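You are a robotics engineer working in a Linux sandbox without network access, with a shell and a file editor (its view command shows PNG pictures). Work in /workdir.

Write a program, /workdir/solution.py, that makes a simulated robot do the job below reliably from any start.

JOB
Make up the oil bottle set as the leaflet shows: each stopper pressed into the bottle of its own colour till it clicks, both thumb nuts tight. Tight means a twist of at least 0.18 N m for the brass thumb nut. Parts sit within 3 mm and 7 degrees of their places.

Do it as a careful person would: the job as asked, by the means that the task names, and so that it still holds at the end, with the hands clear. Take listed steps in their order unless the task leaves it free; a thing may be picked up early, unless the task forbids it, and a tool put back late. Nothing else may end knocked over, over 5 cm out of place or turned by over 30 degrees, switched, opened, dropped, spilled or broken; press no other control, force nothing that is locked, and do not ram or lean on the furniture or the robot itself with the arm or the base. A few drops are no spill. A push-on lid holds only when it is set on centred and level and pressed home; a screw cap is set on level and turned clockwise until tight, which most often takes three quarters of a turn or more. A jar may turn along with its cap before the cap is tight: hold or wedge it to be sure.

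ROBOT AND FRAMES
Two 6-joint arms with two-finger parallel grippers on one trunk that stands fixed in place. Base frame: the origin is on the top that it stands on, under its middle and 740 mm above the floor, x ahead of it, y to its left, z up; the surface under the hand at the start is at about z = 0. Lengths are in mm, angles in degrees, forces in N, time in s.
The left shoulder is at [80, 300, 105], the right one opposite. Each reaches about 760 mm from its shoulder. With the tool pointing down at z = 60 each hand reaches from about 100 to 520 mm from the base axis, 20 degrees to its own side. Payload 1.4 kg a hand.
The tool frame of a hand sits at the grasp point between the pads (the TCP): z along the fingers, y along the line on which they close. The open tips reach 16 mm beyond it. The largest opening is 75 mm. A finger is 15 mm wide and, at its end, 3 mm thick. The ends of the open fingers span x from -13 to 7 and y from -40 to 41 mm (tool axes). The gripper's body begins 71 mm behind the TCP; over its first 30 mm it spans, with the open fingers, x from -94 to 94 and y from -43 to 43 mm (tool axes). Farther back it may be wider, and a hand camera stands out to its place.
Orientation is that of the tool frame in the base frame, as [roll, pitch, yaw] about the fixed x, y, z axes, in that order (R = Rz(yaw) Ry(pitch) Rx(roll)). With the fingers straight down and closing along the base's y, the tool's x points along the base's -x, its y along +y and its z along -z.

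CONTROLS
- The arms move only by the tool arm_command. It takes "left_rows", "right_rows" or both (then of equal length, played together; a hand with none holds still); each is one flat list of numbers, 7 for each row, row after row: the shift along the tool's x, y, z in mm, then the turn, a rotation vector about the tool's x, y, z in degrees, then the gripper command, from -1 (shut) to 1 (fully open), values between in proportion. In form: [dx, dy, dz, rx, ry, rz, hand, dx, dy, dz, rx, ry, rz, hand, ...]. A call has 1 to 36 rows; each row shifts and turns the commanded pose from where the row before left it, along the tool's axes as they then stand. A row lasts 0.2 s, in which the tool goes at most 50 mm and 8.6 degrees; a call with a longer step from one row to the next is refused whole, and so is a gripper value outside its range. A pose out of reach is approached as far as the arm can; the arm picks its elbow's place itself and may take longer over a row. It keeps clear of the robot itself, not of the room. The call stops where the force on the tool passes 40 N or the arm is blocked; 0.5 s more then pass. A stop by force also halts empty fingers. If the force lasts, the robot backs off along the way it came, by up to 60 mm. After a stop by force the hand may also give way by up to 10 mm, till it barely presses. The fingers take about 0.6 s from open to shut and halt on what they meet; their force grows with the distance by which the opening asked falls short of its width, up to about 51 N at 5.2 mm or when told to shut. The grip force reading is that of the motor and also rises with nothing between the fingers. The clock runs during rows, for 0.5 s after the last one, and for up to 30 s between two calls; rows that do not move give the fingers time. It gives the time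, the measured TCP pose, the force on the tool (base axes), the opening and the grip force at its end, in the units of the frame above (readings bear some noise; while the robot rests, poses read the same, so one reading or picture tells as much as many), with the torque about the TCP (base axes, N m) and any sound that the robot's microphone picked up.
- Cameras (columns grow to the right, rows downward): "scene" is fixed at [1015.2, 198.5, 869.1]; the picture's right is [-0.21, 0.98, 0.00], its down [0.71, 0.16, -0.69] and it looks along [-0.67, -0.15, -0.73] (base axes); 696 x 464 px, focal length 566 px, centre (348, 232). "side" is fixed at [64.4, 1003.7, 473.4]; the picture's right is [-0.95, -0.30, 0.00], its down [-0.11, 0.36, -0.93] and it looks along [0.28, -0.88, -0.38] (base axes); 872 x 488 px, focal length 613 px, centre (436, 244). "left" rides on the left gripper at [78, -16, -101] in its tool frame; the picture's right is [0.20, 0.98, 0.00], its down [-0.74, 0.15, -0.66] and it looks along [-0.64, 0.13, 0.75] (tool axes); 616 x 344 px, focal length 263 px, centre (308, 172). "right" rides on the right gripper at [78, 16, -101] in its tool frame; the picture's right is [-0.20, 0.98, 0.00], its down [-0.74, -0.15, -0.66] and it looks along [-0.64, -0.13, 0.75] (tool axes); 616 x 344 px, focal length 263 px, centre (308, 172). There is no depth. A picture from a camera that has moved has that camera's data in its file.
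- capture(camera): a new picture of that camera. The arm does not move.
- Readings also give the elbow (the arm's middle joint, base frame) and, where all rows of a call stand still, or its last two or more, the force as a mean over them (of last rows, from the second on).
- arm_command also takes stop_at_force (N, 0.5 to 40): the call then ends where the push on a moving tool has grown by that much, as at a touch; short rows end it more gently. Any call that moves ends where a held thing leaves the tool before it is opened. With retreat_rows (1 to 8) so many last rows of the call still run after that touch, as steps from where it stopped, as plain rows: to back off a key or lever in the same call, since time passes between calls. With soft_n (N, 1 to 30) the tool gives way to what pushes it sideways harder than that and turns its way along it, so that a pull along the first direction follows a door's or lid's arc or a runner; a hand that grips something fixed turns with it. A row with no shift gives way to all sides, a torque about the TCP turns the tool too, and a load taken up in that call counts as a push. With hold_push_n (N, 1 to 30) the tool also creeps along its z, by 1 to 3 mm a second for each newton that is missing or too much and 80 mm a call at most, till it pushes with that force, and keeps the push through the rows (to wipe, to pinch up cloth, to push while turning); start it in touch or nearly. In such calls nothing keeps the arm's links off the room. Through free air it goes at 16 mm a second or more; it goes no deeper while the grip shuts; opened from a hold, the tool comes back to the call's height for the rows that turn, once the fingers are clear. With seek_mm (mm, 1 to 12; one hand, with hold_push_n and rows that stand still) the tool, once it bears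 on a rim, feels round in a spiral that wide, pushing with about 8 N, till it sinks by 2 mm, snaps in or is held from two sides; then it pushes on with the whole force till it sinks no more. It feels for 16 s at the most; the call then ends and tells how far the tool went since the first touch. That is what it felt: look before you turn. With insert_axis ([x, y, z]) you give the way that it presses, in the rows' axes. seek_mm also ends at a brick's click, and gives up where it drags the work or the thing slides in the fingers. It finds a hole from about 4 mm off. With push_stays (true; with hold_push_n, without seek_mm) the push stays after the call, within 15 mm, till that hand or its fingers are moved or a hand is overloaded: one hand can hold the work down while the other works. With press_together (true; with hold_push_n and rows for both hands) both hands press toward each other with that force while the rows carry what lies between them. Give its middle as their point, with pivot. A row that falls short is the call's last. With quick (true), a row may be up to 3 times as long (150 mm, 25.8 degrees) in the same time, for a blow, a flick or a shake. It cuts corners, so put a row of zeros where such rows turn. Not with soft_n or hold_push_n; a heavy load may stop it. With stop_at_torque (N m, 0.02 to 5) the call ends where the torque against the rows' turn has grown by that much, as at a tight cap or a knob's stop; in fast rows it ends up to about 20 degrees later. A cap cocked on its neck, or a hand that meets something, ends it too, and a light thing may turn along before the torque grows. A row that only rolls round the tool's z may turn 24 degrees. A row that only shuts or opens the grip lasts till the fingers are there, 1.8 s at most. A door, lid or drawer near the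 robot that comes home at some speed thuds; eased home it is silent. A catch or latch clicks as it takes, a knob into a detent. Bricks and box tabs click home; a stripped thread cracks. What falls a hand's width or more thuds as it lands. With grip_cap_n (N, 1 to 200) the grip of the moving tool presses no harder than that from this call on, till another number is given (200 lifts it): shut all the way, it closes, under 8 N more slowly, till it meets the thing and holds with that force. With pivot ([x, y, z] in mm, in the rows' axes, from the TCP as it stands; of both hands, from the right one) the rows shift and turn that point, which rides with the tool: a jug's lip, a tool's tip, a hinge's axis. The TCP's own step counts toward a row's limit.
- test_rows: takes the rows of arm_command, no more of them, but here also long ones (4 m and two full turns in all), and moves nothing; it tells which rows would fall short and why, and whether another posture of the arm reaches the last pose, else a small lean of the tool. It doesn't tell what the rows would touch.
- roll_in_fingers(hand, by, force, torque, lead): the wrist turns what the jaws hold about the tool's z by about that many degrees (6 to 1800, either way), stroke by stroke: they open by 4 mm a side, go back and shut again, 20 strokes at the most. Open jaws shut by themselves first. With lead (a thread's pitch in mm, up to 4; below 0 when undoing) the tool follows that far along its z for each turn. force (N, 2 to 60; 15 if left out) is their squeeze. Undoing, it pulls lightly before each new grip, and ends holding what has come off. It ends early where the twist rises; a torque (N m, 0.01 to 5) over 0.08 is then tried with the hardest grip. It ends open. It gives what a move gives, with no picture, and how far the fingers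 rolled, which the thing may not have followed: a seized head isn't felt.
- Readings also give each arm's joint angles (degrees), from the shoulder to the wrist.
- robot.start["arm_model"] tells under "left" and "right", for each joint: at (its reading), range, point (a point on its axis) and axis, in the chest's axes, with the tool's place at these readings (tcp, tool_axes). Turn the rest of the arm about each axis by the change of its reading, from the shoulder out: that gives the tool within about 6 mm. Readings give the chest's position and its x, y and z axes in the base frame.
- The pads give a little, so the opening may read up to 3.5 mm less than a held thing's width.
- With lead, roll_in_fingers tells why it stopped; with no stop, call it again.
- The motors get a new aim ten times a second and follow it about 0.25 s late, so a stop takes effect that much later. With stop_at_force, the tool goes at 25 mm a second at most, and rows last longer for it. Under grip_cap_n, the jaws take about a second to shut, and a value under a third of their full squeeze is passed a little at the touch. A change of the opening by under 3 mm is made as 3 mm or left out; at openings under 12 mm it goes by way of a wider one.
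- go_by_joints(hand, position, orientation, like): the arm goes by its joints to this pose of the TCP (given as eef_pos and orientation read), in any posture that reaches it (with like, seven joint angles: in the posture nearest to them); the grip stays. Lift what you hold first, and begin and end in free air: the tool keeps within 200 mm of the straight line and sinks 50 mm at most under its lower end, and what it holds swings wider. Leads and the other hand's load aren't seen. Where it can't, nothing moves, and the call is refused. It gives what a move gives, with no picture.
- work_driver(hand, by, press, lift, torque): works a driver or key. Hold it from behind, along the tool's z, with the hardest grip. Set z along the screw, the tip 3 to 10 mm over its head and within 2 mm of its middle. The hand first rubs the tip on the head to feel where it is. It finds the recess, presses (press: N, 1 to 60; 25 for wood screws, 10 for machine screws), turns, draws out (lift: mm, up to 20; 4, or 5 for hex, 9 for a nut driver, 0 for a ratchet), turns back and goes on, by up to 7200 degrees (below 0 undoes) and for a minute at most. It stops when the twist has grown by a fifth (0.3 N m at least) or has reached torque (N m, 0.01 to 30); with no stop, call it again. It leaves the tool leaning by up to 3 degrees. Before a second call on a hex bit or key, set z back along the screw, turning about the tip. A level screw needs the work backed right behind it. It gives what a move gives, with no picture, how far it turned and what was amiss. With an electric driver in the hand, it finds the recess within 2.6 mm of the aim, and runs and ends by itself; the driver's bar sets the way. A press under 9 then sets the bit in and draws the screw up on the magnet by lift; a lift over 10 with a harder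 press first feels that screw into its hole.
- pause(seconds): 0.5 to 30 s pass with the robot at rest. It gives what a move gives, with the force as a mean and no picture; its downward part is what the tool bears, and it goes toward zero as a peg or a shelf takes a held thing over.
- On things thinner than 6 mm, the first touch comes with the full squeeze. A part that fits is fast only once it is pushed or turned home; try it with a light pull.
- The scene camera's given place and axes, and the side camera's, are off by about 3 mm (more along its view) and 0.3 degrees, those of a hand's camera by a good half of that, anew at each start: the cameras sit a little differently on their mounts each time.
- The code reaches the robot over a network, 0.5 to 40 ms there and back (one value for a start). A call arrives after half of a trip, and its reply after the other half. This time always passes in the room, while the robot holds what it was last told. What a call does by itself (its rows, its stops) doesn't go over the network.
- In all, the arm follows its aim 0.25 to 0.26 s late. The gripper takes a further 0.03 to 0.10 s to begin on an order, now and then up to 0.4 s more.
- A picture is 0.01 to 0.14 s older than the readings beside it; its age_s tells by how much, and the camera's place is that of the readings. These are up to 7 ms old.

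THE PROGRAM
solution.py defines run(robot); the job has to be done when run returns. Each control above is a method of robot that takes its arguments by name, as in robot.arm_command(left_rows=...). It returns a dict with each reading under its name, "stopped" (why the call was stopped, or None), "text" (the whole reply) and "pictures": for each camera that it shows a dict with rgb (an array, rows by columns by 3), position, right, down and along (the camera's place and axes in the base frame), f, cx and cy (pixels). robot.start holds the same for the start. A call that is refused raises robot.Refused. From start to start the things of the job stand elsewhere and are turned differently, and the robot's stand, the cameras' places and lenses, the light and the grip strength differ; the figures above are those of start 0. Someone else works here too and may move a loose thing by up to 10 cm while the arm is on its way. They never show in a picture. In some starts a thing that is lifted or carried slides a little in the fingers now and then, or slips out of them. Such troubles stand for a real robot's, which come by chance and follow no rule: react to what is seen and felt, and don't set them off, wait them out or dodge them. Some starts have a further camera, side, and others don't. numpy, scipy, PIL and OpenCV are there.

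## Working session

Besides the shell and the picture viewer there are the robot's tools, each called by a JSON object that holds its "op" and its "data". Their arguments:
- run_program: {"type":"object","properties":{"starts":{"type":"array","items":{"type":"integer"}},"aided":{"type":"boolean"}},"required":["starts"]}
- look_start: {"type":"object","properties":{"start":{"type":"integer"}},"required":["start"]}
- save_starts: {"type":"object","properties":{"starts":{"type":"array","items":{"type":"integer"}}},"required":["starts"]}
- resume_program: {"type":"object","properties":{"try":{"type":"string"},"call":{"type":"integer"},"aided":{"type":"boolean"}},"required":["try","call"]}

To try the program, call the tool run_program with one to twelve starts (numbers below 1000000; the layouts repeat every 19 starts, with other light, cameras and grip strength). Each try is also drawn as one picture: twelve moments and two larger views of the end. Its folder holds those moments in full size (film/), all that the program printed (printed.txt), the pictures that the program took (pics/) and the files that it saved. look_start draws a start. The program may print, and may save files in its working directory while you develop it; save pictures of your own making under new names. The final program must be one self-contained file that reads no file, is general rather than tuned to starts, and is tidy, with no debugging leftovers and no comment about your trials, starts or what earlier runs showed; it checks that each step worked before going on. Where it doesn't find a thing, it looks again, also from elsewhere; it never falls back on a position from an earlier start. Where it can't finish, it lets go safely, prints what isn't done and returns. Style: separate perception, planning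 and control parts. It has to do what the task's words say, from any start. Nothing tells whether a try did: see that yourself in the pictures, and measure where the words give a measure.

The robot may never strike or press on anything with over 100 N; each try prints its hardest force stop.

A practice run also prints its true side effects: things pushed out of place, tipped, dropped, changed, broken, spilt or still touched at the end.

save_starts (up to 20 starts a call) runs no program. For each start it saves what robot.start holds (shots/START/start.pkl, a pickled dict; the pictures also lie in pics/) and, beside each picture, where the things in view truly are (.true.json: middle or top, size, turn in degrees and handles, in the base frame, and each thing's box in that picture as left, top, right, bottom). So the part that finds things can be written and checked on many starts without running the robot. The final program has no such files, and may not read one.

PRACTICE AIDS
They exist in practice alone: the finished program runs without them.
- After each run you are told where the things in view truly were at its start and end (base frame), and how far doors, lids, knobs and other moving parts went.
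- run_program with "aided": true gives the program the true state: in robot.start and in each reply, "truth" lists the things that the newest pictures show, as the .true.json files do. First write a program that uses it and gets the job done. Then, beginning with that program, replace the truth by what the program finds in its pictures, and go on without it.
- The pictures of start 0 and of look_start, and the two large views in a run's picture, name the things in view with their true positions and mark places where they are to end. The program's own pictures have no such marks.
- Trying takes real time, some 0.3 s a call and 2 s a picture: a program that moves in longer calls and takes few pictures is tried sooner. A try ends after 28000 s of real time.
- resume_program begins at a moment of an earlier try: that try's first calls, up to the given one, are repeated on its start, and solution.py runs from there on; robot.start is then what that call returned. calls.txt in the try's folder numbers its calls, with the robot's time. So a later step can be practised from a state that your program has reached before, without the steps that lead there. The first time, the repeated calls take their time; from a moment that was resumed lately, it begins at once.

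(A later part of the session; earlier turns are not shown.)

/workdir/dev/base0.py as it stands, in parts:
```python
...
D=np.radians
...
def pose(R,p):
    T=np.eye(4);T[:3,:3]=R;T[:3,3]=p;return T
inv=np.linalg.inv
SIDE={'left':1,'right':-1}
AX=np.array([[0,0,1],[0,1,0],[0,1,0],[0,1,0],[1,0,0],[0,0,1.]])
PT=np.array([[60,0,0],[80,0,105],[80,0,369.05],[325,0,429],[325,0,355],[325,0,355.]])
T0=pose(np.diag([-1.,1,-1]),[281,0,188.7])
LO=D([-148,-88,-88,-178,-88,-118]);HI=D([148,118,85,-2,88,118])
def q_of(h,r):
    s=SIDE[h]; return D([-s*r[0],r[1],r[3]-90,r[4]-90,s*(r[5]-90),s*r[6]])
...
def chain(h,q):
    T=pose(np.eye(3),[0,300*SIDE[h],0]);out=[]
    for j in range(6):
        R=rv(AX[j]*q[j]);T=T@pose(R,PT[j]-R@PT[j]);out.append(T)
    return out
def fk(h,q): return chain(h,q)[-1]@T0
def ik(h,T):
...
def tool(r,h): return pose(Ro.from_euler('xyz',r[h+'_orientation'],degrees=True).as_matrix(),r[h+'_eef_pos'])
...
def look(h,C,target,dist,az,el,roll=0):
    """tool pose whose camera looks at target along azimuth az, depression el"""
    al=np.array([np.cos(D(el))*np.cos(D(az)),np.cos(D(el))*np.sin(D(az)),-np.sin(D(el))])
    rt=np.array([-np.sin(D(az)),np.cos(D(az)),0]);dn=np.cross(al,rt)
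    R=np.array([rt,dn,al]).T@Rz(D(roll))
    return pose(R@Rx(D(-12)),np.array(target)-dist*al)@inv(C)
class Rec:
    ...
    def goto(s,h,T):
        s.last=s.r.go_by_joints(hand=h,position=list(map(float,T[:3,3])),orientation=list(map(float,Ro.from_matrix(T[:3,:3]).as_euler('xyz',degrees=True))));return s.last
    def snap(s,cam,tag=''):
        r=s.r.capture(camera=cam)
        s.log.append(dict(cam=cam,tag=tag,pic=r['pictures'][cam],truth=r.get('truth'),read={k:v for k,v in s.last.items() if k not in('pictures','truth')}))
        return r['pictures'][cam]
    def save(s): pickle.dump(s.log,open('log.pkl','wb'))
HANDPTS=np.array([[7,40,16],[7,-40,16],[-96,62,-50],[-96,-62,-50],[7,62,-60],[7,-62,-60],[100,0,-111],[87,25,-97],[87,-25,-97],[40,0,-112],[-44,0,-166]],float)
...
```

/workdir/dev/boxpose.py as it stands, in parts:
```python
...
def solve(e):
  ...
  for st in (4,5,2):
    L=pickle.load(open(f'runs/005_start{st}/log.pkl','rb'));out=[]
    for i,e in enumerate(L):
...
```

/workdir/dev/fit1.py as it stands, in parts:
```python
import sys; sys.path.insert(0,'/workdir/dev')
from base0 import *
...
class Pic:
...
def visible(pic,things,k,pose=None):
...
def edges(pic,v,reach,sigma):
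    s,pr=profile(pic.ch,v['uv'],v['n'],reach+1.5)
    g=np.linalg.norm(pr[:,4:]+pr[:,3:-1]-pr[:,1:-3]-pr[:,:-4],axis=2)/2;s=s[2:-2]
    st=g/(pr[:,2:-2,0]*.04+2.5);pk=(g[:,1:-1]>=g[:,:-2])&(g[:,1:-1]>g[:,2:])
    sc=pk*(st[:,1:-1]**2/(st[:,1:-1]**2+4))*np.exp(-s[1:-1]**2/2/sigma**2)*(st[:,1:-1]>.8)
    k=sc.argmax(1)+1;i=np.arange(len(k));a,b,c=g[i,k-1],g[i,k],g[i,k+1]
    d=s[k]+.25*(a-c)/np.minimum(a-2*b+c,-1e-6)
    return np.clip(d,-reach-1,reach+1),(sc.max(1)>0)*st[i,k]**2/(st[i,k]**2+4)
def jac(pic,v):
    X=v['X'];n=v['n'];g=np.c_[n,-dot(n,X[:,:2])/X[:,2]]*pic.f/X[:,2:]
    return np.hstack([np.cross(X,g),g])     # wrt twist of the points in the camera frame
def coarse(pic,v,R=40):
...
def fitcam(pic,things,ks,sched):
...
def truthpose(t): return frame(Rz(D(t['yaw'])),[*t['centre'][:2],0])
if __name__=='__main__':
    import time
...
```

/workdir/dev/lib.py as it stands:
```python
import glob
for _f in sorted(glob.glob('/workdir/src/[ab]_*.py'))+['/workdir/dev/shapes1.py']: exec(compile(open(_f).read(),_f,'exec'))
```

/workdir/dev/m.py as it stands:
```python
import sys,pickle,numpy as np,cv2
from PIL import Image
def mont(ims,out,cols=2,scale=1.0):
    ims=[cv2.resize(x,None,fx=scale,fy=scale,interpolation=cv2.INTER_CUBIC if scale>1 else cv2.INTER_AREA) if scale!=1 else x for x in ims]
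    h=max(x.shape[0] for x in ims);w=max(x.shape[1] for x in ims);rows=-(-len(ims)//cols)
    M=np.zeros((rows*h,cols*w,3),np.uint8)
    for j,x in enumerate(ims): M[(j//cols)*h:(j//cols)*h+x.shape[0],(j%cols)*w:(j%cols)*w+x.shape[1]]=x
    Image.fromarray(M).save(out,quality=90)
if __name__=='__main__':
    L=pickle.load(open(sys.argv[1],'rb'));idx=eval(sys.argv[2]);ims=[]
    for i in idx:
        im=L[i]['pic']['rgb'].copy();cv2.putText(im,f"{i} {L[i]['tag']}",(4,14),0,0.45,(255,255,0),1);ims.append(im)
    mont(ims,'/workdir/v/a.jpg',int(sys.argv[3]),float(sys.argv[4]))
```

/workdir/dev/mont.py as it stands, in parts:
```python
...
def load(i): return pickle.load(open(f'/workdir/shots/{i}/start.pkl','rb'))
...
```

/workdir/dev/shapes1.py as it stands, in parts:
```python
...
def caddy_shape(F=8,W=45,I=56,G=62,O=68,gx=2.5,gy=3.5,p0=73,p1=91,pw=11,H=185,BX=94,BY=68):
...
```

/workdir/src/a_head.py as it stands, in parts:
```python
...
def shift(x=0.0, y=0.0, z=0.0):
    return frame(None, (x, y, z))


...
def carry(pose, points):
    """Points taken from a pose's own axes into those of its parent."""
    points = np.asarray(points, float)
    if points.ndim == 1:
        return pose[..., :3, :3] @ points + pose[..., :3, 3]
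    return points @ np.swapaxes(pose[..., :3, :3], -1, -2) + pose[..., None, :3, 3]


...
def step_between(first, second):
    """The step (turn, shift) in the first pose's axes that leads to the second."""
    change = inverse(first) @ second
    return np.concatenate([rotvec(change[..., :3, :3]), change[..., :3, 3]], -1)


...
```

View /workdir/v/a.jpg

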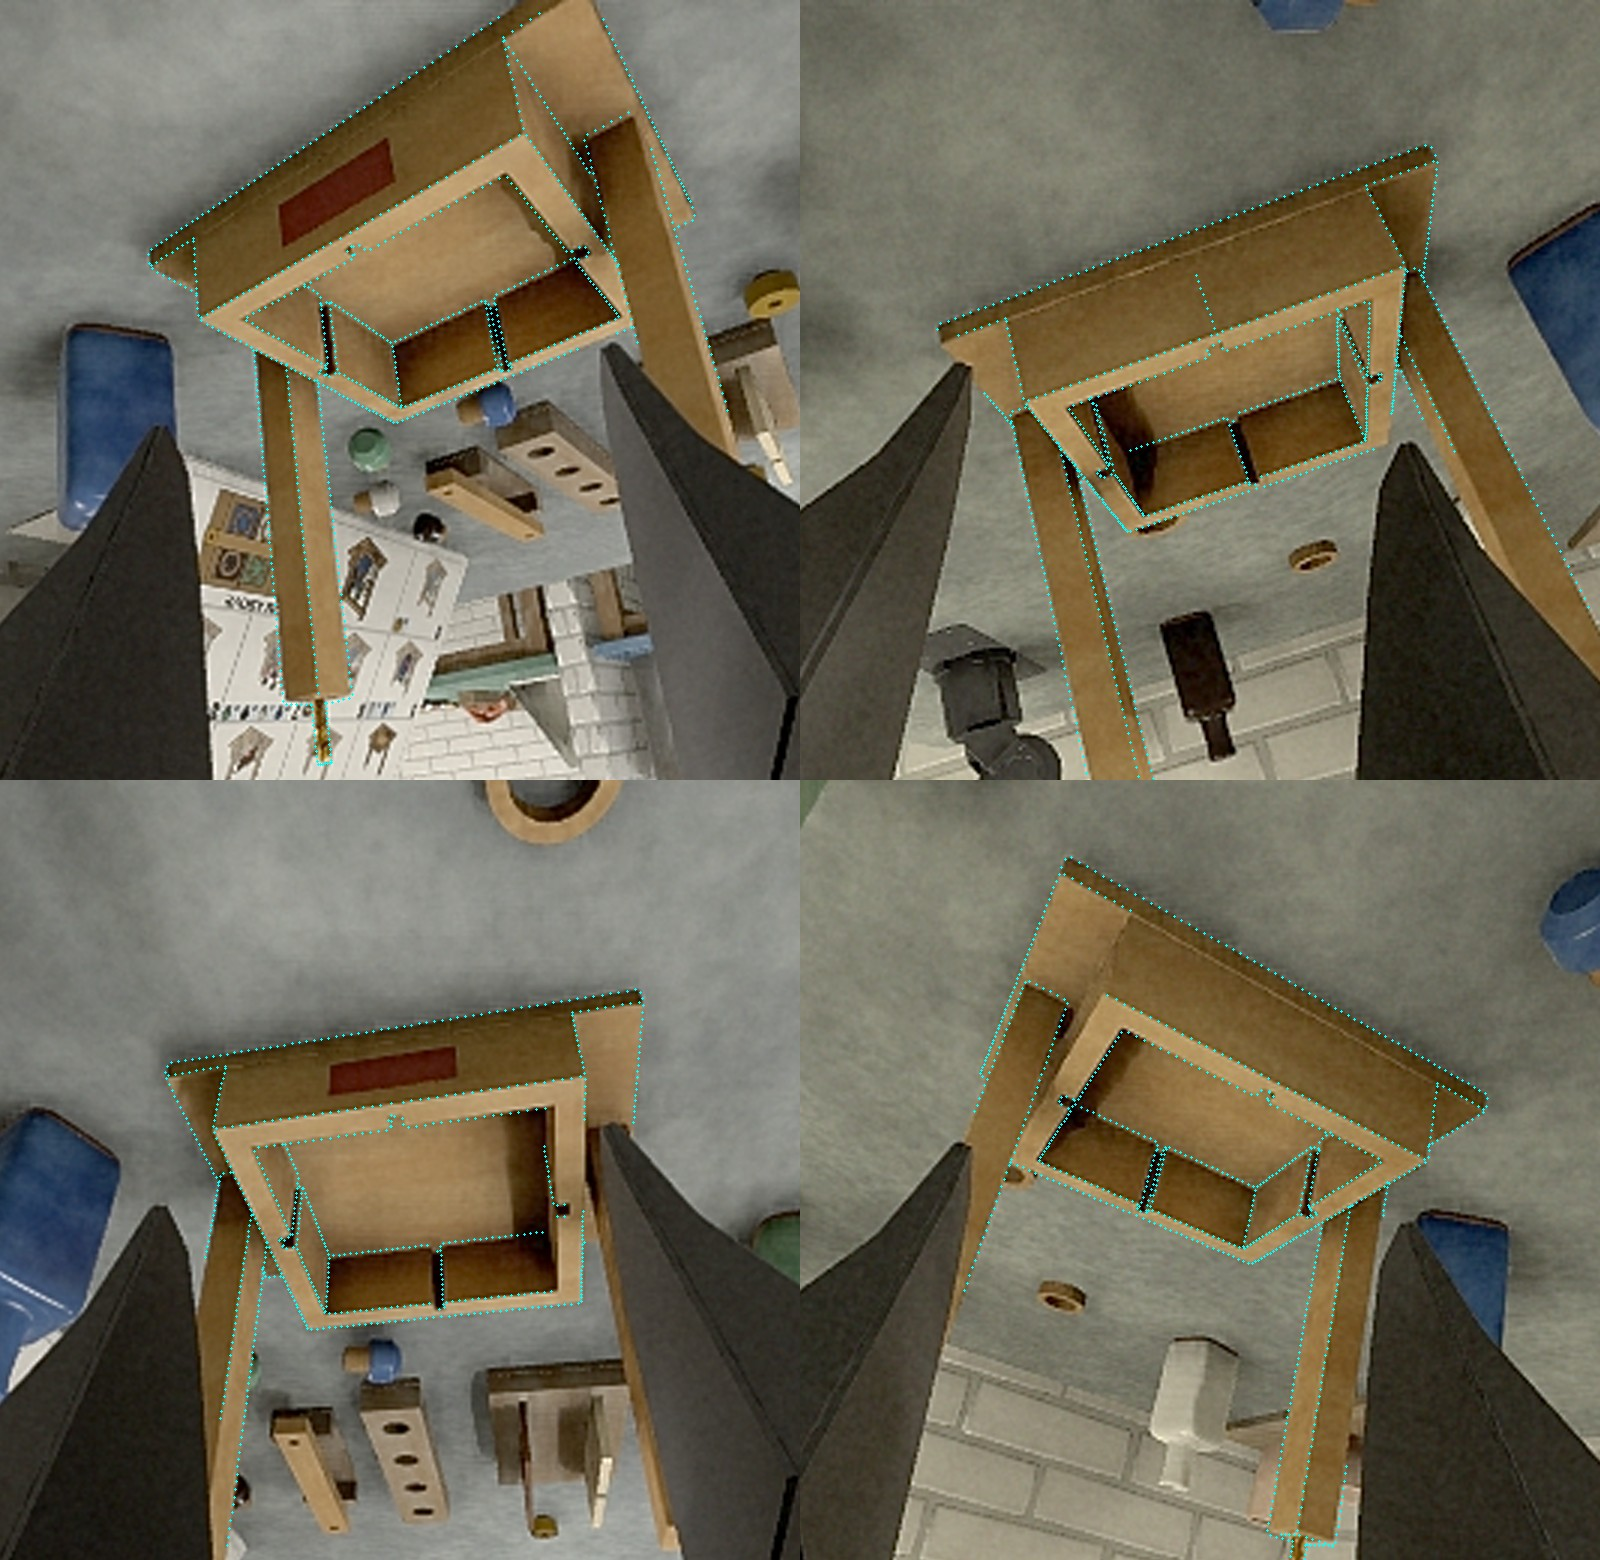

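```bash
cd /workdir; cat > dev/fit2.py <<'E'
import sys; sys.path.insert(0,'/workdir/dev')
from fit1 import *
def levels(data,shape_fn,par,fixed):
    """joint least squares of camera poses and shape parameters"""
    sh=shape_fn(**par);names=[k for k in par if k not in fixed];dP={}
    for k in names:
        s2=shape_fn(**{**par,k:par[k]+1e-3})
        dP[k]=(s2.edges[:,:3]-sh.edges[:,:3])/1e-3 if s2.edges.shape==sh.edges.shape else None
    A=np.eye(len(names))*1.;b=np.zeros(len(names));from scipy.spatial import cKDTree
    tree=cKDTree(sh.edges[:,:3])
    for pic,T in data:
        th=[(sh,T)];q=fitcam(pic,th,[0],[3,2]);v=visible(pic,th,0);d,w=edges(pic,v,2,1.2);J=jac(pic,v);dist,ix=tree.query(v['P'])
        Rco=(inv(pic.pose)@T)[:3,:3];K=np.array([dot(J[:,3:],dP[k][ix]@Rco.T)*(dist<1e-6) for k in names]).T
        w=w/(1+(d/.5)**2)/.5**2;Hc=(J.T*w)@J;B=(J.T*w)@K;S=np.linalg.solve(Hc,B)
        A+=(K.T*w)@K-B.T@S;b+=(K.T*w)@d-S.T@((J.T*w)@d)
    x=np.linalg.solve(A,b);return {**par,**{k:round(par[k]+v,2) for k,v in zip(names,x)}}
if __name__=='__main__':
    par=dict(F=8.01,W=45.03,I=56.01,G=62.02,O=67.9,gx=2.51,gy=3.51,p0=73.01,p1=91.02,pw=11.01,H=185.02,BX=94.01,BY=68.2)
    sh=caddy_shape(**par);data=[];meta=[]
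    for st in (4,5,2):
        L=pickle.load(open(f'runs/005_start{st}/log.pkl','rb'))
        for i,e in enumerate(L):
            if e['tag']!='view': continue
            pic=Pic(e);T=truthpose(e['truth'][0]);things=[(sh,T)]
            coarse(pic,visible(pic,things,0));q=fitcam(pic,things,[0],[6,5,4,3,3,2])
            if q[0]>.7: data.append((pic,T));meta.append((st,i,e['read'],e['cmd']));pic.x=pic.wood=None
        del L
    print(len(data))
    for it in range(4):
        par=levels(data,caddy_shape,par,['BX']);print({k:float(v) for k,v in par.items()})
    out=[]
    for (pic,T),(st,i,r,cmd) in zip(data,meta):
        q=fitcam(pic,[(caddy_shape(**par),T)],[0],[2,2]);out.append(dict(st=st,i=i,h=pic.h,read=r,cmd=cmd,pose=pic.pose,pose0=pic.pose0,C=pic.C,H=q[2],q=q[:2],T=T))
    pickle.dump(out,open('dev/cams.pkl','wb'))
E
time python3 dev/fit2.py
```

```text
215
{'F': 8.22, 'W': 44.92, 'I': 56.76, 'G': 62.38, 'O': 68.04, 'gx': 2.61, 'gy': 3.42, 'p0': 73.29, 'p1': 90.87, 'pw': 10.69, 'H': 184.61, 'BX': 94.01, 'BY': 68.17}
{'F': 8.65, 'W': 44.95, 'I': 56.95, 'G': 62.52, 'O': 68.06, 'gx': 2.63, 'gy': 3.36, 'p0': 73.38, 'p1': 90.81, 'pw': 10.57, 'H': 184.39, 'BX': 94.01, 'BY': 68.06}
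{'F': 8.84, 'W': 44.96, 'I': 57.0, 'G': 62.59, 'O': 68.06, 'gx': 2.62, 'gy': 3.34, 'p0': 73.41, 'p1': 90.79, 'pw': 10.53, 'H': 184.26, 'BX': 94.01, 'BY': 68.03}
{'F': 8.93, 'W': 44.96, 'I': 57.02, 'G': 62.64, 'O': 68.06, 'gx': 2.61, 'gy': 3.33, 'p0': 73.42, 'p1': 90.78, 'pw': 10.52, 'H': 184.18, 'BX': 94.01, 'BY': 68.02}
real	1m15.198s
user	1m11.185s
sys	0m3.941s
```

```bash
cd /workdir; cat > dev/err1.py <<'E'
import sys; sys.path.insert(0,'/workdir/dev')
from fit1 import *
from scipy.optimize import least_squares
A=pickle.load(open('dev/cams.pkl','rb'))
def Jb(h,q):
    Ts=chain(h,q);T=Ts[-1]@T0;J=np.zeros((6,6))
    for j in range(6):
        a=Ts[j][:3,:3]@AX[j];p=carry(Ts[j],PT[j]);J[:3,j]=T[:3,:3].T@a;J[3:,j]=T[:3,:3].T@np.cross(a,T[:3,3]-p)
    return J
if __name__=='__main__':
  for st in (4,5,2):
    for h in SIDE:
        S=[a for a in A if a['st']==st and a['h']==h];E=[];Q=[];JJ=[]
        for a in S:
            Tt=tool(a['read'],h);e=step_between(Tt,a['pose']@inv(a['C']));q=q_of(h,a['read'][h+'_joint angles']);E.append(e);Q.append(q);JJ.append(np.linalg.solve(Jb(h,q),e))
        E=np.array(E);JJ=np.degrees(JJ)
        print(st,h,'tool err mean',np.degrees(E[:,:3].mean(0)),E[:,3:].mean(0),'sd',np.degrees(E[:,:3].std(0)),E[:,3:].std(0))
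        print('      joint err mean',JJ.mean(0),'sd',JJ.std(0))
        if st==4 and h=='left':
            for q,j,e in list(zip(Q,JJ,E))[:18]: print('   ',np.degrees(q).round(),j,np.degrees(e[:3]),e[3:])
E
python3 dev/err1.py
```

```text
4 left tool err mean [ 3.36 -0.31 -1.15] [ 5.3  -6.13  6.64] sd [0.73 1.52 1.35] [4.3  4.55 3.27]
      joint err mean [ 2.7   1.55  0.25  1.95 -2.55 -2.01] sd [1.84 0.86 0.86 0.68 1.19 1.71]
    [ -9. -17.  20. -16. -30. -80.] [ 1.59  2.44 -0.74  2.51 -1.6  -0.95] [ 3.02 -0.72 -2.51] [ 5.05 -3.77  3.37]
    [-41. -19.  11.  -8.  -5.  -2.] [ 3.45  1.53  0.21  2.56 -2.77 -2.76] [ 1.96  3.93 -0.9 ] [9.64 5.56 3.25]
    [   4.  -27.   20.   -8.  -32. -104.] [ 0.35  2.07 -0.01  1.53 -1.27  0.11] [ 2.51 -1.82 -2.3 ] [ 0.39 -4.67  6.8 ]
    [-32. -34.  13.  -8.  -4. -85.] [ 3.92  1.36  0.66  2.28 -3.11 -2.86] [ 4.16 -0.86 -0.85] [  5.91 -10.47   8.42]
    [-15. -24.  18. -13. -22. -66.] [ 1.89  2.25 -0.2   2.45 -2.01 -1.61] [ 3.74  0.17 -1.75] [ 6.29 -4.58  5.29]
    [-58. -48.  30. -19.  21. -78.] [ 6.49 -0.53  1.69  0.41 -6.04 -5.64] [ 3.67 -1.37  1.36] [  3.66 -12.99   9.55]
    [  0. -31.  26.  -8. -34. -61.] [ 2.45  2.06  0.33  1.44 -1.8  -1.09] [ 2.22 -0.17 -3.02] [4.94 0.2  3.11]
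    [-16. -24.  13. -10. -15. -73.] [ 2.18  1.79  0.31  2.18 -2.14 -1.45] [ 3.84 -0.23 -1.64] [ 6.47 -6.74  6.99]
    [-10. -15.  14.  -9. -27. -39.] [ 1.3   2.27 -0.53  2.43 -1.81 -1.2 ] [ 3.21  1.43 -1.84] [ 4.43 -1.49  2.81]
    [-18. -11.  10. -12. -16. -69.] [ 2.01  2.2  -0.7   2.84 -1.91 -1.33] [ 3.91 -0.05 -1.74] [ 7.32 -4.88  4.65]
    [  -8.  -23.   17.  -13.  -22. -107.] [ 1.57  2.29 -0.32  2.23 -1.61 -0.94] [ 2.84 -2.04 -2.04] [ 2.82 -7.06  6.94]
    [-14.  -5.   2. -10. -22. -99.] [ 1.79  2.2  -0.97  2.92 -1.61 -1.07] [ 2.99 -1.68 -2.08] [ 5.72 -6.94  4.79]
    [-14.  -6.  -1.  -6. -22. -99.] [ 1.39  2.17 -0.91  2.92 -1.52 -0.99] [ 3.15 -1.73 -1.81] [ 3.78 -6.69  5.5 ]
    [ -14.  -27.   14.  -16.  -17. -112.] [ 1.77  1.97  0.02  2.27 -1.87 -1.32] [ 3.   -2.29 -1.4 ] [ 1.44 -9.42  8.93]
    [  8. -29.  35. -11. -37. -68.] [ 0.25  2.41 -0.06  0.74 -1.67  0.58] [ 2.78 -0.64 -2.63] [-0.66 -2.41  4.79]
    [ -0. -18.  22.  -8. -40. -35.] [ 1.1   2.4  -0.67  1.9  -1.77 -0.48] [ 2.56  0.71 -2.72] [-0.07 -0.66  0.85]
    [-14. -17.  18. -14. -26. -55.] [ 1.98  2.17 -0.32  2.49 -1.95 -1.26] [ 3.34  0.52 -2.37] [ 6.96 -2.47  3.21]
    [ -1. -18.  11.  -7. -25. -88.] [ 0.85  2.18 -0.51  2.22 -1.55 -0.33] [ 3.2  -1.27 -2.06] [ 1.58 -4.9   5.73]
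4 right tool err mean [-0.96 -0.58  1.14] [-1.78  1.98  1.85] sd [0.67 0.79 0.16] [1.66 1.43 1.44]
      joint err mean [-0.51  0.32  0.18 -0.02  1.68 -0.56] sd [0.36 0.24 0.29 0.2  0.2  0.46]
5 left tool err mean [-2.59 -0.33  5.83] [-7.59  4.96 -2.96] sd [0.52 1.36 1.1 ] [3.   3.63 3.64]
      joint err mean [-3.59 -1.93  0.35 -2.09  2.34 -1.63] sd [1.4  0.87 1.15 0.75 1.16 1.41]
5 right tool err mean [ 1.32  1.17 -1.22] [ 1.06 -1.99  0.54] sd [1.3  2.25 0.15] [2.19 2.66 3.37]
      joint err mean [ 2.08 -0.54  0.15 -0.29 -3.91 -0.92] sd [0.54 0.62 0.59 0.71 0.4  0.43]
2 left tool err mean [1.89 3.28 0.21] [ 9.17 -2.41  4.71] sd [1.19 0.8  0.39] [1.86 3.87 1.36]
      joint err mean [-1.07  1.36  0.49  0.42  3.5  -0.1 ] sd [0.75 0.32 0.42 0.56 0.28 0.86]
2 right tool err mean [ 1.56  1.15 -1.35] [ 0.03 -1.4  -2.61] sd [0.63 0.8  0.28] [1.83 1.33 1.84]
      joint err mean [ 1.6  -1.1   0.27 -0.88 -2.46 -0.61] sd [0.8  0.25 0.35 0.34 0.49 0.62]
```

```bash
cd /workdir; cat > dev/err2.py <<'E'
import sys; sys.path.insert(0,'/workdir/dev')
from err1 import *
def Ad(T):
    R=T[:3,:3];p=T[:3,3];K=np.array([[0,-p[2],p[1]],[p[2],0,-p[0]],[-p[1],p[0],0]]);M=np.zeros((6,6));M[:3,:3]=R;M[3:,3:]=R;M[3:,:3]=K@R;return M
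MASS=[(1,[80,0,240],1.2),(2,[210,0,415],1.0),(3,[335,0,400],.45),(4,[325,0,340],.4),(5,[320,0,270],.7)]
def grav(h,q):
    Ts=chain(h,q);t=np.zeros(6)
    for j in range(6):
        a=Ts[j][:3,:3]@AX[j];p=carry(Ts[j],PT[j])
        for k,c,m in MASS:
            if k>=j: t[j]+=a@np.cross(carry(Ts[k],np.array(c,float))-p,[0,0,-9.81*m])/1000
    return t
def feats(a):
    h=a['h'];q=q_of(h,a['read'][h+'_joint angles']);Tt=tool(a['read'],h);J=Jb(h,q)*RAD;g=grav(h,q);U=np.diag([RAD]*3+[1]*3)
    return dict(off=J,tool=U,toolp=U[:,3:],base=Ad(inv(Tt)@shift(300,0,0))@U,basep=(Ad(inv(Tt)@shift(300,0,0))@U)[:,2:5],basez=(Ad(inv(Tt)@shift(300,0,0))@U)[:,5:],grav=(J*g)[:,1:5],gain=J*q,sign=(J*np.tanh(g/.05))[:,4:],sin=np.hstack([J*np.sin(q),J*np.cos(q)]))
def fit(S,keys,show=False):
    Aa=[];b=[];F0=[];E0=[]
    for a in S:
        F=feats(a);F=np.hstack([F[k] for k in keys]);Tt=tool(a['read'],a['h'])
        e=step_between(Tt,a['pose']@inv(a['C']));M=Ad(inv(a['C']));cov=inv(M.T@a['H']@M)*16+np.diag([(.05*RAD)**2]*3+[.1**2]*3);Lw=np.linalg.cholesky(inv(cov)).T
        Aa.append(Lw@F);b.append(Lw@e);F0.append(F);E0.append(e)
    Aa=np.vstack(Aa);b=np.concatenate(b);x=np.linalg.solve(Aa.T@Aa+np.eye(Aa.shape[1])/10**2,Aa.T@b);r=np.array(E0)-np.array(F0)@x
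    if show: print('     ',x)
    return np.sqrt(np.mean((b-Aa@x)**2)),np.degrees(np.median(np.abs(r[:,:3]),0))*1.48,np.median(np.abs(r[:,3:]),0)*1.48
if __name__=='__main__':
  for keys in (['off','basep'],['off','tool','basep'],['off','base'],['off','tool','base'],['off','grav','basep','toolp'],['off','tool','base','grav'],['off','tool','base','gain'],['off','tool','base','grav','sign']):
    print(keys)
    for st in (4,5,2):
        for h in SIDE:
            print('  ',st,h,*fit([a for a in A if a['st']==st and a['h']==h],keys,show=keys==['off','tool','base','grav']))
E
python3 dev/err2.py
```

```text
['off', 'basep']
   4 left 3.4966106875818994 [0.17 0.52 0.22] [2.02 1.64 0.77]
   4 right 2.7641178926508325 [0.39 0.34 0.19] [2.6  1.15 0.8 ]
   5 left 5.732183351974807 [0.3  0.41 0.22] [1.88 1.64 1.13]
   5 right 2.0268197594028305 [0.18 0.26 0.21] [1.36 0.89 0.76]
   2 left 2.2509184710920986 [0.24 0.36 0.25] [1.39 0.74 0.81]
   2 right 2.7504862186532417 [0.3  0.52 0.26] [1.43 1.26 1.11]
['off', 'tool', 'basep']
   4 left 3.387671404367931 [0.22 0.4  0.19] [2.09 1.25 0.85]
   4 right 1.5556432164249567 [0.21 0.2  0.14] [0.87 0.84 0.5 ]
   5 left 5.651274879943785 [0.37 0.21 0.21] [1.32 1.29 1.32]
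   5 right 1.5400586843716966 [0.13 0.25 0.2 ] [0.81 0.52 0.5 ]
   2 left 1.9353704655826924 [0.24 0.17 0.23] [0.9  0.72 0.79]
   2 right 1.9803639148423586 [0.15 0.35 0.24] [1.15 0.52 0.7 ]
['off', 'base']
   4 left 3.2605359811410803 [0.16 0.19 0.15] [1.09 0.85 0.66]
   4 right 2.56862241044104 [0.21 0.11 0.25] [1.54 1.64 1.42]
   5 left 5.477385865094644 [0.22 0.33 0.18] [1.32 1.57 1.76]
   5 right 1.773419733188224 [0.11 0.11 0.19] [0.8  1.06 0.83]
   2 left 1.752150970798135 [0.2  0.07 0.17] [0.81 0.51 0.89]
   2 right 1.9946499850391375 [0.14 0.13 0.27] [1.01 0.49 1.  ]
['off', 'tool', 'base']
   4 left 3.1387239702645373 [0.18 0.15 0.17] [0.94 0.62 0.93]
   4 right 1.243566126437266 [0.08 0.08 0.15] [0.46 0.38 0.52]
   5 left 5.366868960901557 [0.24 0.16 0.16] [0.96 1.74 1.49]
   5 right 1.454663649395415 [0.11 0.15 0.19] [0.54 0.45 0.47]
   2 left 1.719793531827864 [0.2  0.1  0.18] [0.77 0.85 0.8 ]
   2 right 1.7850744391325624 [0.15 0.17 0.28] [0.73 0.71 0.7 ]
['off', 'grav', 'basep', 'toolp']
   4 left 3.099964508669635 [0.18 0.27 0.17] [0.71 0.74 0.78]
   4 right 1.5874668887524606 [0.21 0.28 0.11] [0.92 1.11 0.62]
   5 left 5.410223930222821 [0.33 0.54 0.24] [1.51 1.46 1.26]
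   5 right 1.4602076766782413 [0.13 0.12 0.18] [0.68 0.57 0.52]
   2 left 1.8530700843452994 [0.15 0.31 0.18] [1.22 0.38 1.02]
   2 right 2.0608915074554033 [0.14 0.29 0.33] [1.21 0.93 0.71]
['off', 'tool', 'base', 'grav']
      [ 3.02  0.19 -1.74  4.31 -2.39 -0.33  0.2   0.13  0.53 -0.13 -0.26  4.07  0.05 -0.36 -1.48  3.78 -4.77 -2.51  0.11  0.19  0.27  1.91]
   4 left 3.0559085183748977 [0.14 0.14 0.16] [0.59 0.45 0.63]
      [-1.28 -0.18  1.13 -0.5   2.42 -0.48 -0.09  0.13  0.59 -2.83 -0.15  2.78  0.01 -1.17  0.93  1.88  0.45  6.83  0.07  0.03  0.49  1.48]
   4 right 1.1385424611079165 [0.09 0.06 0.15] [0.27 0.49 0.46]
      [-0.24 -3.92 13.72 -9.67  0.87 -2.04  0.18  0.5   1.58 -2.5   0.6  -4.13 -0.12 -0.76 -1.14 -7.03 -6.41 30.6   0.51 -0.88  1.75  0.26]
   5 left 5.132768709892694 [0.34 0.25 0.26] [1.14 1.68 1.25]
      [ 1.91  0.41 -2.37  0.93 -2.8   0.92 -0.01 -0.04 -0.09 -0.01 -1.08 -0.1  -0.03 -0.51 -1.72  5.97 -2.62 -0.08  0.02  0.3  -0.03  0.64]
   5 right 1.3788040944369402 [0.09 0.11 0.19] [0.46 0.42 0.52]
      [ 0.88 -0.05 -0.31  2.41  2.62 -0.12  0.09  0.03 -0.09  0.11  0.27  2.83  0.39 -1.13 -1.77  3.94 -6.75  1.32  0.13  0.15  0.33  0.64]
   2 left 1.660810232668769 [0.14 0.12 0.14] [0.67 0.46 0.9 ]
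      [ 0.27  1.43 -2.13 -1.26 -1.48  0.17 -0.11  0.27  0.3   1.44 -0.62  0.43  1.23 -2.11  0.72 -3.23  5.34 14.44  0.14  0.39  0.38  2.59]
   2 right 1.4971516229034691 [0.18 0.11 0.23] [0.58 0.43 0.59]
['off', 'tool', 'base', 'gain']
   4 left 2.9666551301691357 [0.16 0.2  0.24] [0.61 0.66 0.74]
   4 right 1.1589438961493879 [0.08 0.06 0.15] [0.34 0.53 0.61]
   5 left 5.125497949307209 [0.29 0.3  0.28] [1.01 1.52 1.2 ]
   5 right 1.4170875890999997 [0.09 0.14 0.18] [0.55 0.29 0.53]
   2 left 1.6399255308255958 [0.14 0.12 0.2 ] [0.62 0.64 0.92]
   2 right 1.4518795380998668 [0.17 0.11 0.16] [0.56 0.38 0.49]
['off', 'tool', 'base', 'grav', 'sign']
   4 left 3.052025006581233 [0.14 0.12 0.16] [0.55 0.47 0.65]
   4 right 1.1243686637092298 [0.1  0.07 0.16] [0.25 0.55 0.48]
   5 left 5.099472824264095 [0.38 0.28 0.25] [1.15 1.73 1.38]
   5 right 1.3548675548467963 [0.09 0.11 0.19] [0.41 0.38 0.52]
   2 left 1.6404514898363745 [0.13 0.11 0.19] [0.58 0.51 0.84]
   2 right 1.4309651148006735 [0.16 0.1  0.17] [0.54 0.64 0.48]
```

```bash
cd /workdir; cat > solution.py <<'E'
import sys; sys.path.insert(0,'/workdir/dev')
from base0 import *
def ok(T,truth):
    P=HANDPTS@T[:3,:3].T+T[:3,3]
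    if P[:,2].min()<45: return False
    if (P[:,0]-0.5*P[:,2]).max()>540 or np.abs(P[:,1]).max()>620: return False
    if (np.hypot(P[:,0],P[:,1])<120).any() or P[:,0].min()<110: return False
    for t in truth:
        r=np.hypot(*t['size'][:2])/2+32;d=np.hypot(*(P[:,:2]-t['centre'][:2]).T)
        if ((d<r)&(P[:,2]<t['foot_top_z'][1]+22)).any(): return False
    return True
def run(robot):
    R=Rec(robot);rng=np.random.default_rng(1)
    truth=robot.start['truth']
    park=lambda h:fk(h,D([20*SIDE[h],-25,-10,-20,0,0]))
    for h in SIDE: R.goto(h,park(h))
    jobs=[('left',[255,315,35],'div',8,(170,260)),('left',[437,343,25],'handle',7,(170,260)),('left',[370,320,15],'block',4,(190,280)),('left',[263,519,8],'nut',5,(150,190)),('left',[456,202,14],'stopper',6,(150,190)),('left',[518,393,14],'stopper',4,(150,190)),('left',[640,330,100],'leaf',4,(330,450)),
      ('right',[235,-381,80],'bottle',6,(190,260)),('right',[498,-293,80],'bottle',6,(190,260)),('right',[487,18,80],'bottle',4,(190,260)),('right',[361,-294,6],'collar',5,(150,190)),('right',[261,-111,6],'collar',3,(150,190))]
    for h,t,tag,cnt,dist in jobs:
        n=0
        for it in range(20000):
            T=look(h,R.C[h],np.array(t,float),rng.uniform(*dist),rng.uniform(-180,180),rng.uniform(15,89),rng.uniform(-180,180) if it%2 else rng.uniform(-30,30))
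            q=ik(h,T)
            if q is None or min((q-LO).min(),(HI-q).min())<D(4) or not ok(T,truth): continue
            q0=q_of(h,R.last[h+'_joint angles'])
            if not all(ok(fk(h,q0+(q-q0)*u),truth) for u in np.linspace(0.05,1,16)): continue
            try: R.goto(h,T)
            except robot.Refused as e: print(e);continue
            R.snap(h,tag);R.log[-1]['cmd']=T;n+=1
            if n==cnt: break
        q=q_of(h,R.last[h+'_joint angles']);R.goto(h,fk(h,np.r_[q[0],D([-25,-10,-20,0,0])]))
    R.save()
E
```

```text
(no output)
```

{"op": "run_program", "data": {"starts": [4], "aided": true}}

```text
start 4: the program ran to its end; ended at 84 s after 108 calls; force stops 0; side effects: none; picture: runs/006_start4/film.png
truly, at the start (base frame, mm): oak caddy middle [320.0, 42.0, 105.0], turned 2.0 degrees; pale divider middle [231.0, 315.0, 34.0], turned -90.0 degrees; dark divider middle [279.0, 315.0, 34.0], turned -90.0 degrees; oak handle middle [437.0, 343.0, 29.0], turned -93.0 degrees; green oil bottle middle [131.0, 131.0, 64.0], turned 2.0 degrees; cork drip collar middle [558.0, -93.0, 6.0], turned -20.0 degrees; black oil bottle middle [235.0, -381.0, 64.0], turned -9.0 degrees; cork drip collar middle [43.0, -162.0, 6.0], turned -132.0 degrees; white oil bottle middle [498.0, -293.0, 64.0], turned -111.0 degrees; cork drip collar middle [361.0, -294.0, 6.0], turned 175.0 degrees; blue oil bottle middle [487.0, 18.0, 64.0], turned -61.0 degrees; cork drip collar middle [261.0, -111.0, 6.0], turned -177.0 degrees; brass thumb nut middle [206.0, 198.0, 8.0], turned -56.0 degrees; brass thumb nut middle [263.0, 519.0, 8.0], turned 14.0 degrees; green stopper middle [456.0, 202.0, 14.0], turned 171.0 degrees; black stopper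 middle [518.0, 393.0, 14.0], turned 3.0 degrees
truly, at the end (base frame, mm): oak caddy middle [320.0, 42.0, 105.0], turned 2.0 degrees; pale divider middle [231.0, 315.0, 34.0], turned -90.0 degrees; dark divider middle [279.0, 315.0, 34.0], turned -90.0 degrees; oak handle middle [437.0, 343.0, 29.0], turned -93.0 degrees; green oil bottle middle [131.0, 131.0, 64.0], turned 2.0 degrees; cork drip collar middle [558.0, -93.0, 6.0], turned -20.0 degrees; black oil bottle middle [235.0, -381.0, 64.0], turned -9.0 degrees; cork drip collar middle [43.0, -162.0, 6.0], turned -132.0 degrees; white oil bottle middle [498.0, -293.0, 64.0], turned -111.0 degrees; cork drip collar middle [361.0, -294.0, 6.0], turned 175.0 degrees; blue oil bottle middle [487.0, 18.0, 64.0], turned -61.0 degrees; cork drip collar middle [261.0, -111.0, 6.0], turned -177.0 degrees; brass thumb nut middle [206.0, 198.0, 8.0], turned -56.0 degrees; brass thumb nut middle [263.0, 519.0, 8.0], turned 14.0 degrees; green stopper middle [456.0, 202.0, 14.0], turned 171.0 degrees; black stopper middle [518.0, 393.0, 14.0], turned 3.0 degrees
```

```bash
cd /workdir; python3 - <<'E'
import sys; sys.path.insert(0,'/workdir/dev')
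from base0 import *
from m import mont
L=pickle.load(open('runs/006_start4/log.pkl','rb'))
print([(i,e['tag']) for i,e in enumerate(L) if i==0 or L[i-1]['tag']!=e['tag']],len(L))
def crop(i,w,h,cy=125):
    im=(255*(L[i]['pic']['rgb']/255)**.8).astype(np.uint8)[max(cy-h//2,0):cy+h//2,308-w//2:308+w//2];im=cv2.resize(im,(400,400*h//w),interpolation=cv2.INTER_CUBIC);cv2.putText(im,str(i),(4,14),0,0.45,(255,255,0),1);return im
T=lambda t:[i for i,e in enumerate(L) if e['tag']==t]
mont([crop(i,300,225) for i in T('div')[:4]+T('handle')[:3]+T('block')[:1]]+[crop(i,140,105,120) for i in T('stopper')[:4]+T('nut')[:2]+T('collar')[:2]]+[crop(i,260,195,110) for i in T('bottle')[2::4]],'v/a.jpg',4,1)
E
```

```text
[(0, 'div'), (8, 'handle'), (15, 'block'), (19, 'nut'), (24, 'stopper'), (26, 'leaf'), (30, 'bottle'), (42, 'collar')] 47
```

View /workdir/v/a.jpg

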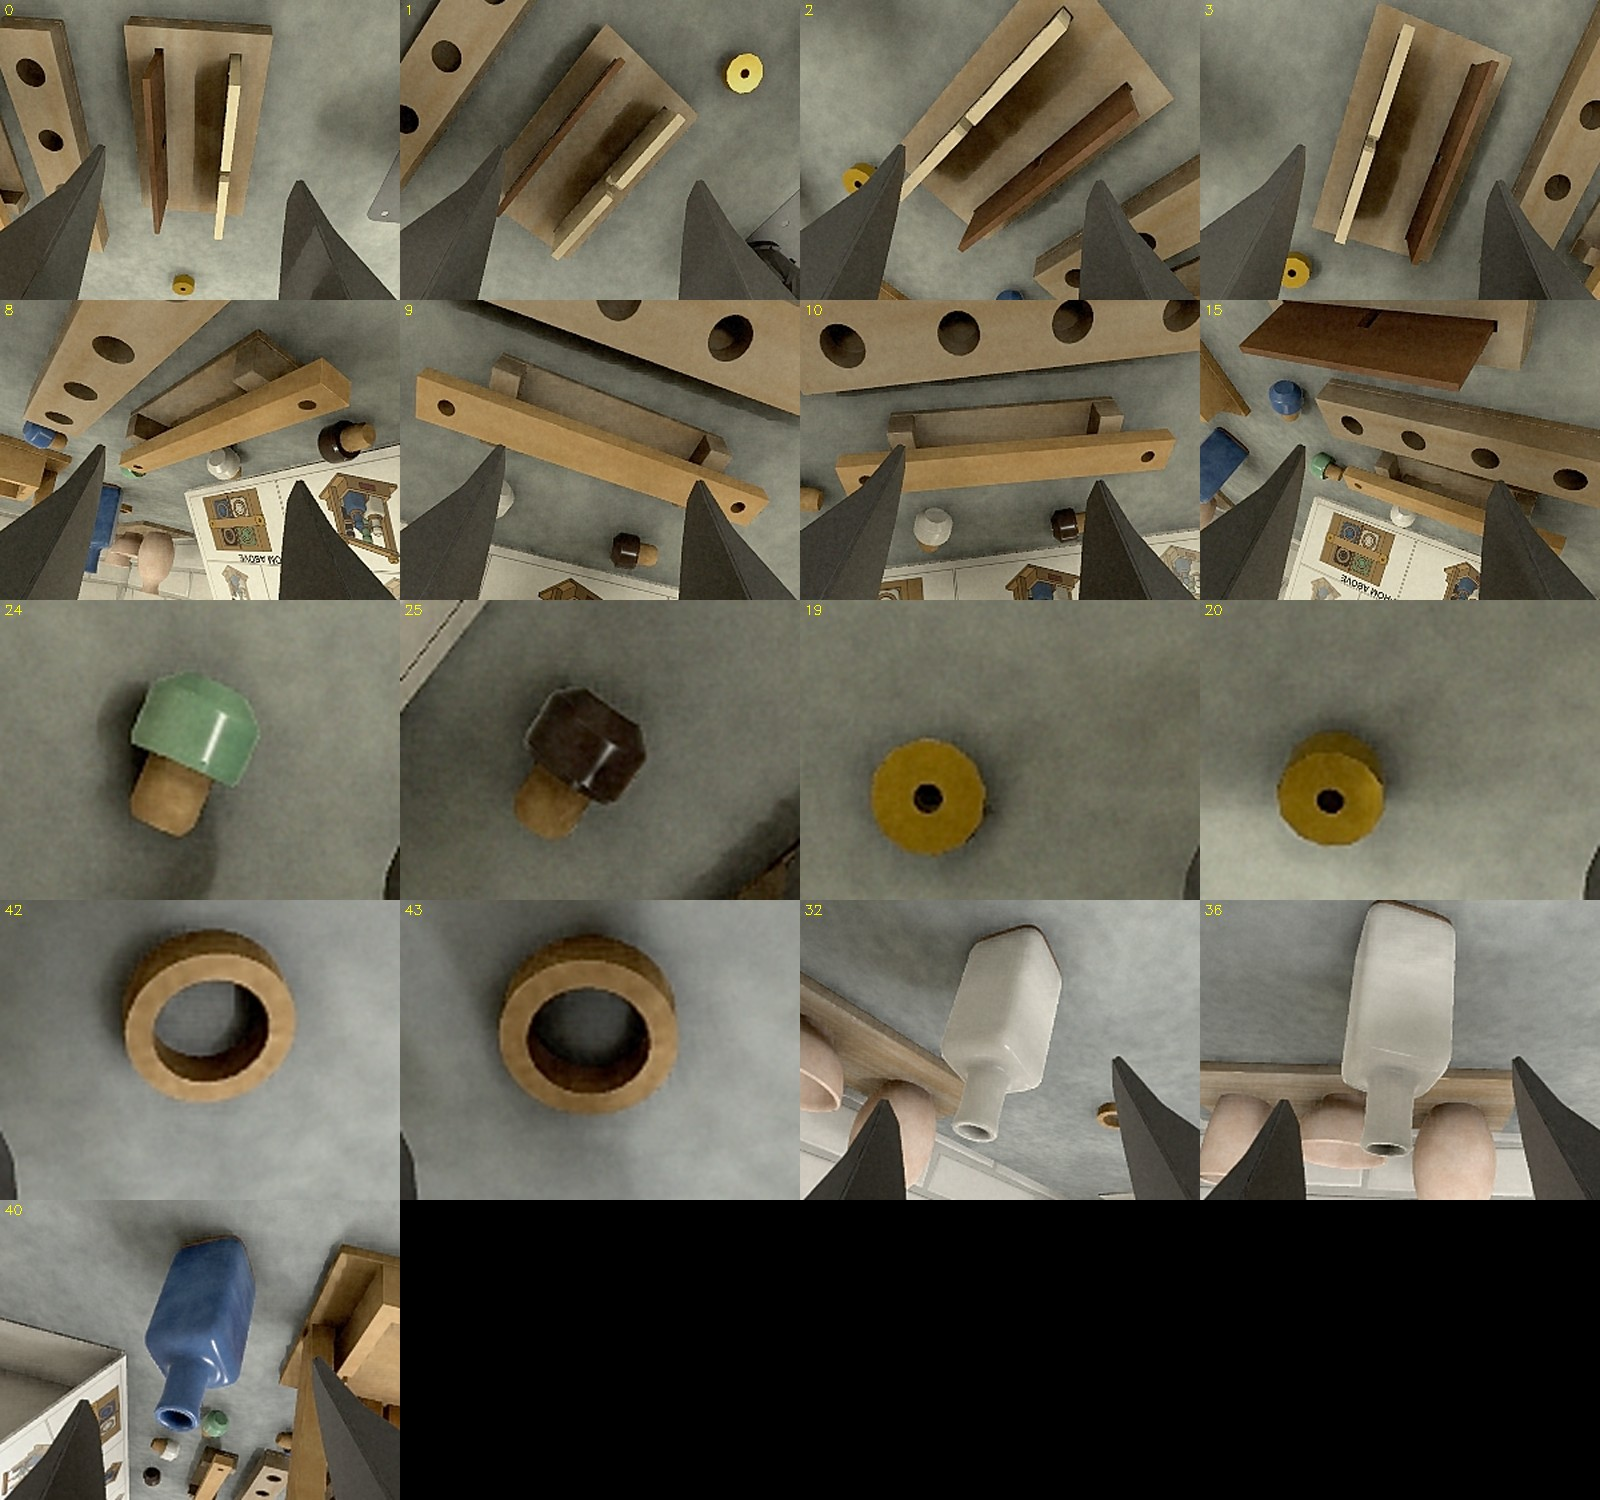

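```bash
cd /workdir; cat > solution.py <<'E'
import sys; sys.path.insert(0,'/workdir/dev')
from base0 import *
def run(robot):
    R=Rec(robot);h='right'
    park=lambda h:fk(h,D([20*SIDE[h],-25,-10,-20,0,0]))
    for a in SIDE: R.goto(a,park(a))
    def go(rows,**k):
        r=robot.arm_command(right_rows=rows,**k);R.last=r
        print(r['right_eef_pos'],r['right_orientation'],r['right_force'],r['right_wrist_torque'],r['right_opening'],r['right_grip_force'],r['stopped'],[l for l in r['text'].split('\n') if ':' not in l or 'sound' in l]);return r
    go([0,0,0,0,0,0,-.1]*2)
    R.goto(h,pose(np.diag([-1.,1,-1]),[310,-150,150]))
    go([0,26,8,0,0,0,-.1]*5);R.snap(h)
    go([0,0,15,0,0,0,-.1]*5);R.snap(h)
    go([0,0,0,0,0,0,-1]*2);R.snap(h)
    go([0,-6,0,0,0,0,-1]*10+[0,0,0,0,0,0,-1]*2)
    go([0,0,-5,0,0,0,-1]*5+[0,0,0,0,0,0,-1]*3);R.snap(h);R.snap('side');print(R.log[-1]['truth'][0])
    go([0,0,5,0,0,0,-1]*5+[0,0,0,0,0,0,-1]*3)
    go([0,0,0,0,0,0,-.1]*2)
    go([0,0,-20,0,0,0,-.1]*4)
    R.save()
E
```

```text
(no output)
```

{"op": "run_program", "data": {"starts": [4], "aided": true}}

```text
start 4: the program ran to its end; ended at 19 s after 17 calls; force stops 0; side effects: none; picture: runs/007_start4/film.png
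truly, at the start (base frame, mm): oak caddy middle [320.0, 42.0, 105.0], turned 2.0 degrees; pale divider middle [231.0, 315.0, 34.0], turned -90.0 degrees; dark divider middle [279.0, 315.0, 34.0], turned -90.0 degrees; oak handle middle [437.0, 343.0, 29.0], turned -93.0 degrees; green oil bottle middle [131.0, 131.0, 64.0], turned 2.0 degrees; cork drip collar middle [558.0, -93.0, 6.0], turned -20.0 degrees; black oil bottle middle [235.0, -381.0, 64.0], turned -9.0 degrees; cork drip collar middle [43.0, -162.0, 6.0], turned -132.0 degrees; white oil bottle middle [498.0, -293.0, 64.0], turned -111.0 degrees; cork drip collar middle [361.0, -294.0, 6.0], turned 175.0 degrees; blue oil bottle middle [487.0, 18.0, 64.0], turned -61.0 degrees; cork drip collar middle [261.0, -111.0, 6.0], turned -177.0 degrees; brass thumb nut middle [206.0, 198.0, 8.0], turned -56.0 degrees; brass thumb nut middle [263.0, 519.0, 8.0], turned 14.0 degrees; green stopper middle [456.0, 202.0, 14.0], turned 171.0 degrees; black stopper middle [518.0, 393.0, 14.0], turned 3.0 degrees
truly, at the end (base frame, mm): oak caddy middle [309.0, -22.0, 105.0], turned 0.0 degrees; pale divider middle [231.0, 315.0, 34.0], turned -90.0 degrees; dark divider middle [279.0, 315.0, 34.0], turned -90.0 degrees; oak handle middle [437.0, 343.0, 29.0], turned -93.0 degrees; green oil bottle middle [131.0, 131.0, 64.0], turned 2.0 degrees; cork drip collar middle [558.0, -93.0, 6.0], turned -20.0 degrees; black oil bottle middle [235.0, -381.0, 64.0], turned -9.0 degrees; cork drip collar middle [43.0, -162.0, 6.0], turned -132.0 degrees; white oil bottle middle [498.0, -293.0, 64.0], turned -111.0 degrees; cork drip collar middle [361.0, -294.0, 6.0], turned 175.0 degrees; blue oil bottle middle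 [487.0, 18.0, 64.0], turned -61.0 degrees; cork drip collar middle [261.0, -111.0, 6.0], turned -177.0 degrees; brass thumb nut middle [206.0, 198.0, 8.0], turned -56.0 degrees; brass thumb nut middle [263.0, 519.0, 8.0], turned 14.0 degrees; green stopper middle [456.0, 202.0, 14.0], turned 171.0 degrees; black stopper middle [518.0, 393.0, 14.0], turned 3.0 degrees
[291.7, -384.7, 361.0] [-179.9, 55.2, 159.9] [0.2, -0.2, -0.1] [-0.01, -0.01, 0.0] 33.9 0.1 None []
[306.9, -19.7, 111.1] [179.3, -0.6, 179.9] [2.0, 0.9, 1.3] [-0.01, 0.08, 0.07] 33.9 0.0 None []
[322.0, -11.4, 45.9] [176.7, 2.3, 179.2] [-0.1, -0.6, 1.2] [0.08, -0.03, -0.01] 33.9 0.0 None ['the right forearm leant on something, up to 13 N']
[316.5, -16.2, 44.2] [177.5, 1.1, -178.4] [0.8, 4.3, 2.1] [-0.96, 0.07, 0.72] 11.8 59.1 None ['the right forearm leant on something, up to 14 N']
[309.3, -65.4, 43.3] [176.5, 0.1, -179.2] [-0.4, 5.7, 2.6] [-0.66, -0.01, 0.29] 10.9 58.9 None ['the right forearm leant on something, up to 13 N']
[307.0, -84.9, 51.9] [-178.3, -0.7, -179.0] [-1.5, 0.2, -5.2] [-0.66, -0.05, 0.25] 10.9 58.4 None ['the right forearm leant on something, up to 9 N']
{'name': 'oak caddy', 'centre': [307.0, -22.0, 110.0], 'size': [188.0, 136.0, 209.0], 'yaw': 0.0, 'tilt': 1, 'foot_top_z': [4.0, 217.0]}
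[310.2, -82.3, 43.8] [-179.3, 0.0, -178.7] [1.7, 3.4, 7.1] [-0.6, 0.08, 0.34] 10.9 59.3 None ['the right forearm leant on something, up to 15 N']
[310.0, -82.7, 44.2] [-179.1, 0.0, -178.7] [1.1, -0.5, 0.6] [0.02, 0.0, 0.02] 33.9 0.0 None ['the right forearm leant on something, up to 5 N']
[310.2, -81.4, 112.3] [-179.7, -0.2, -179.7] [-1.1, 0.4, 0.2] [-0.01, -0.03, 0.01] 33.9 0.0 None []
```

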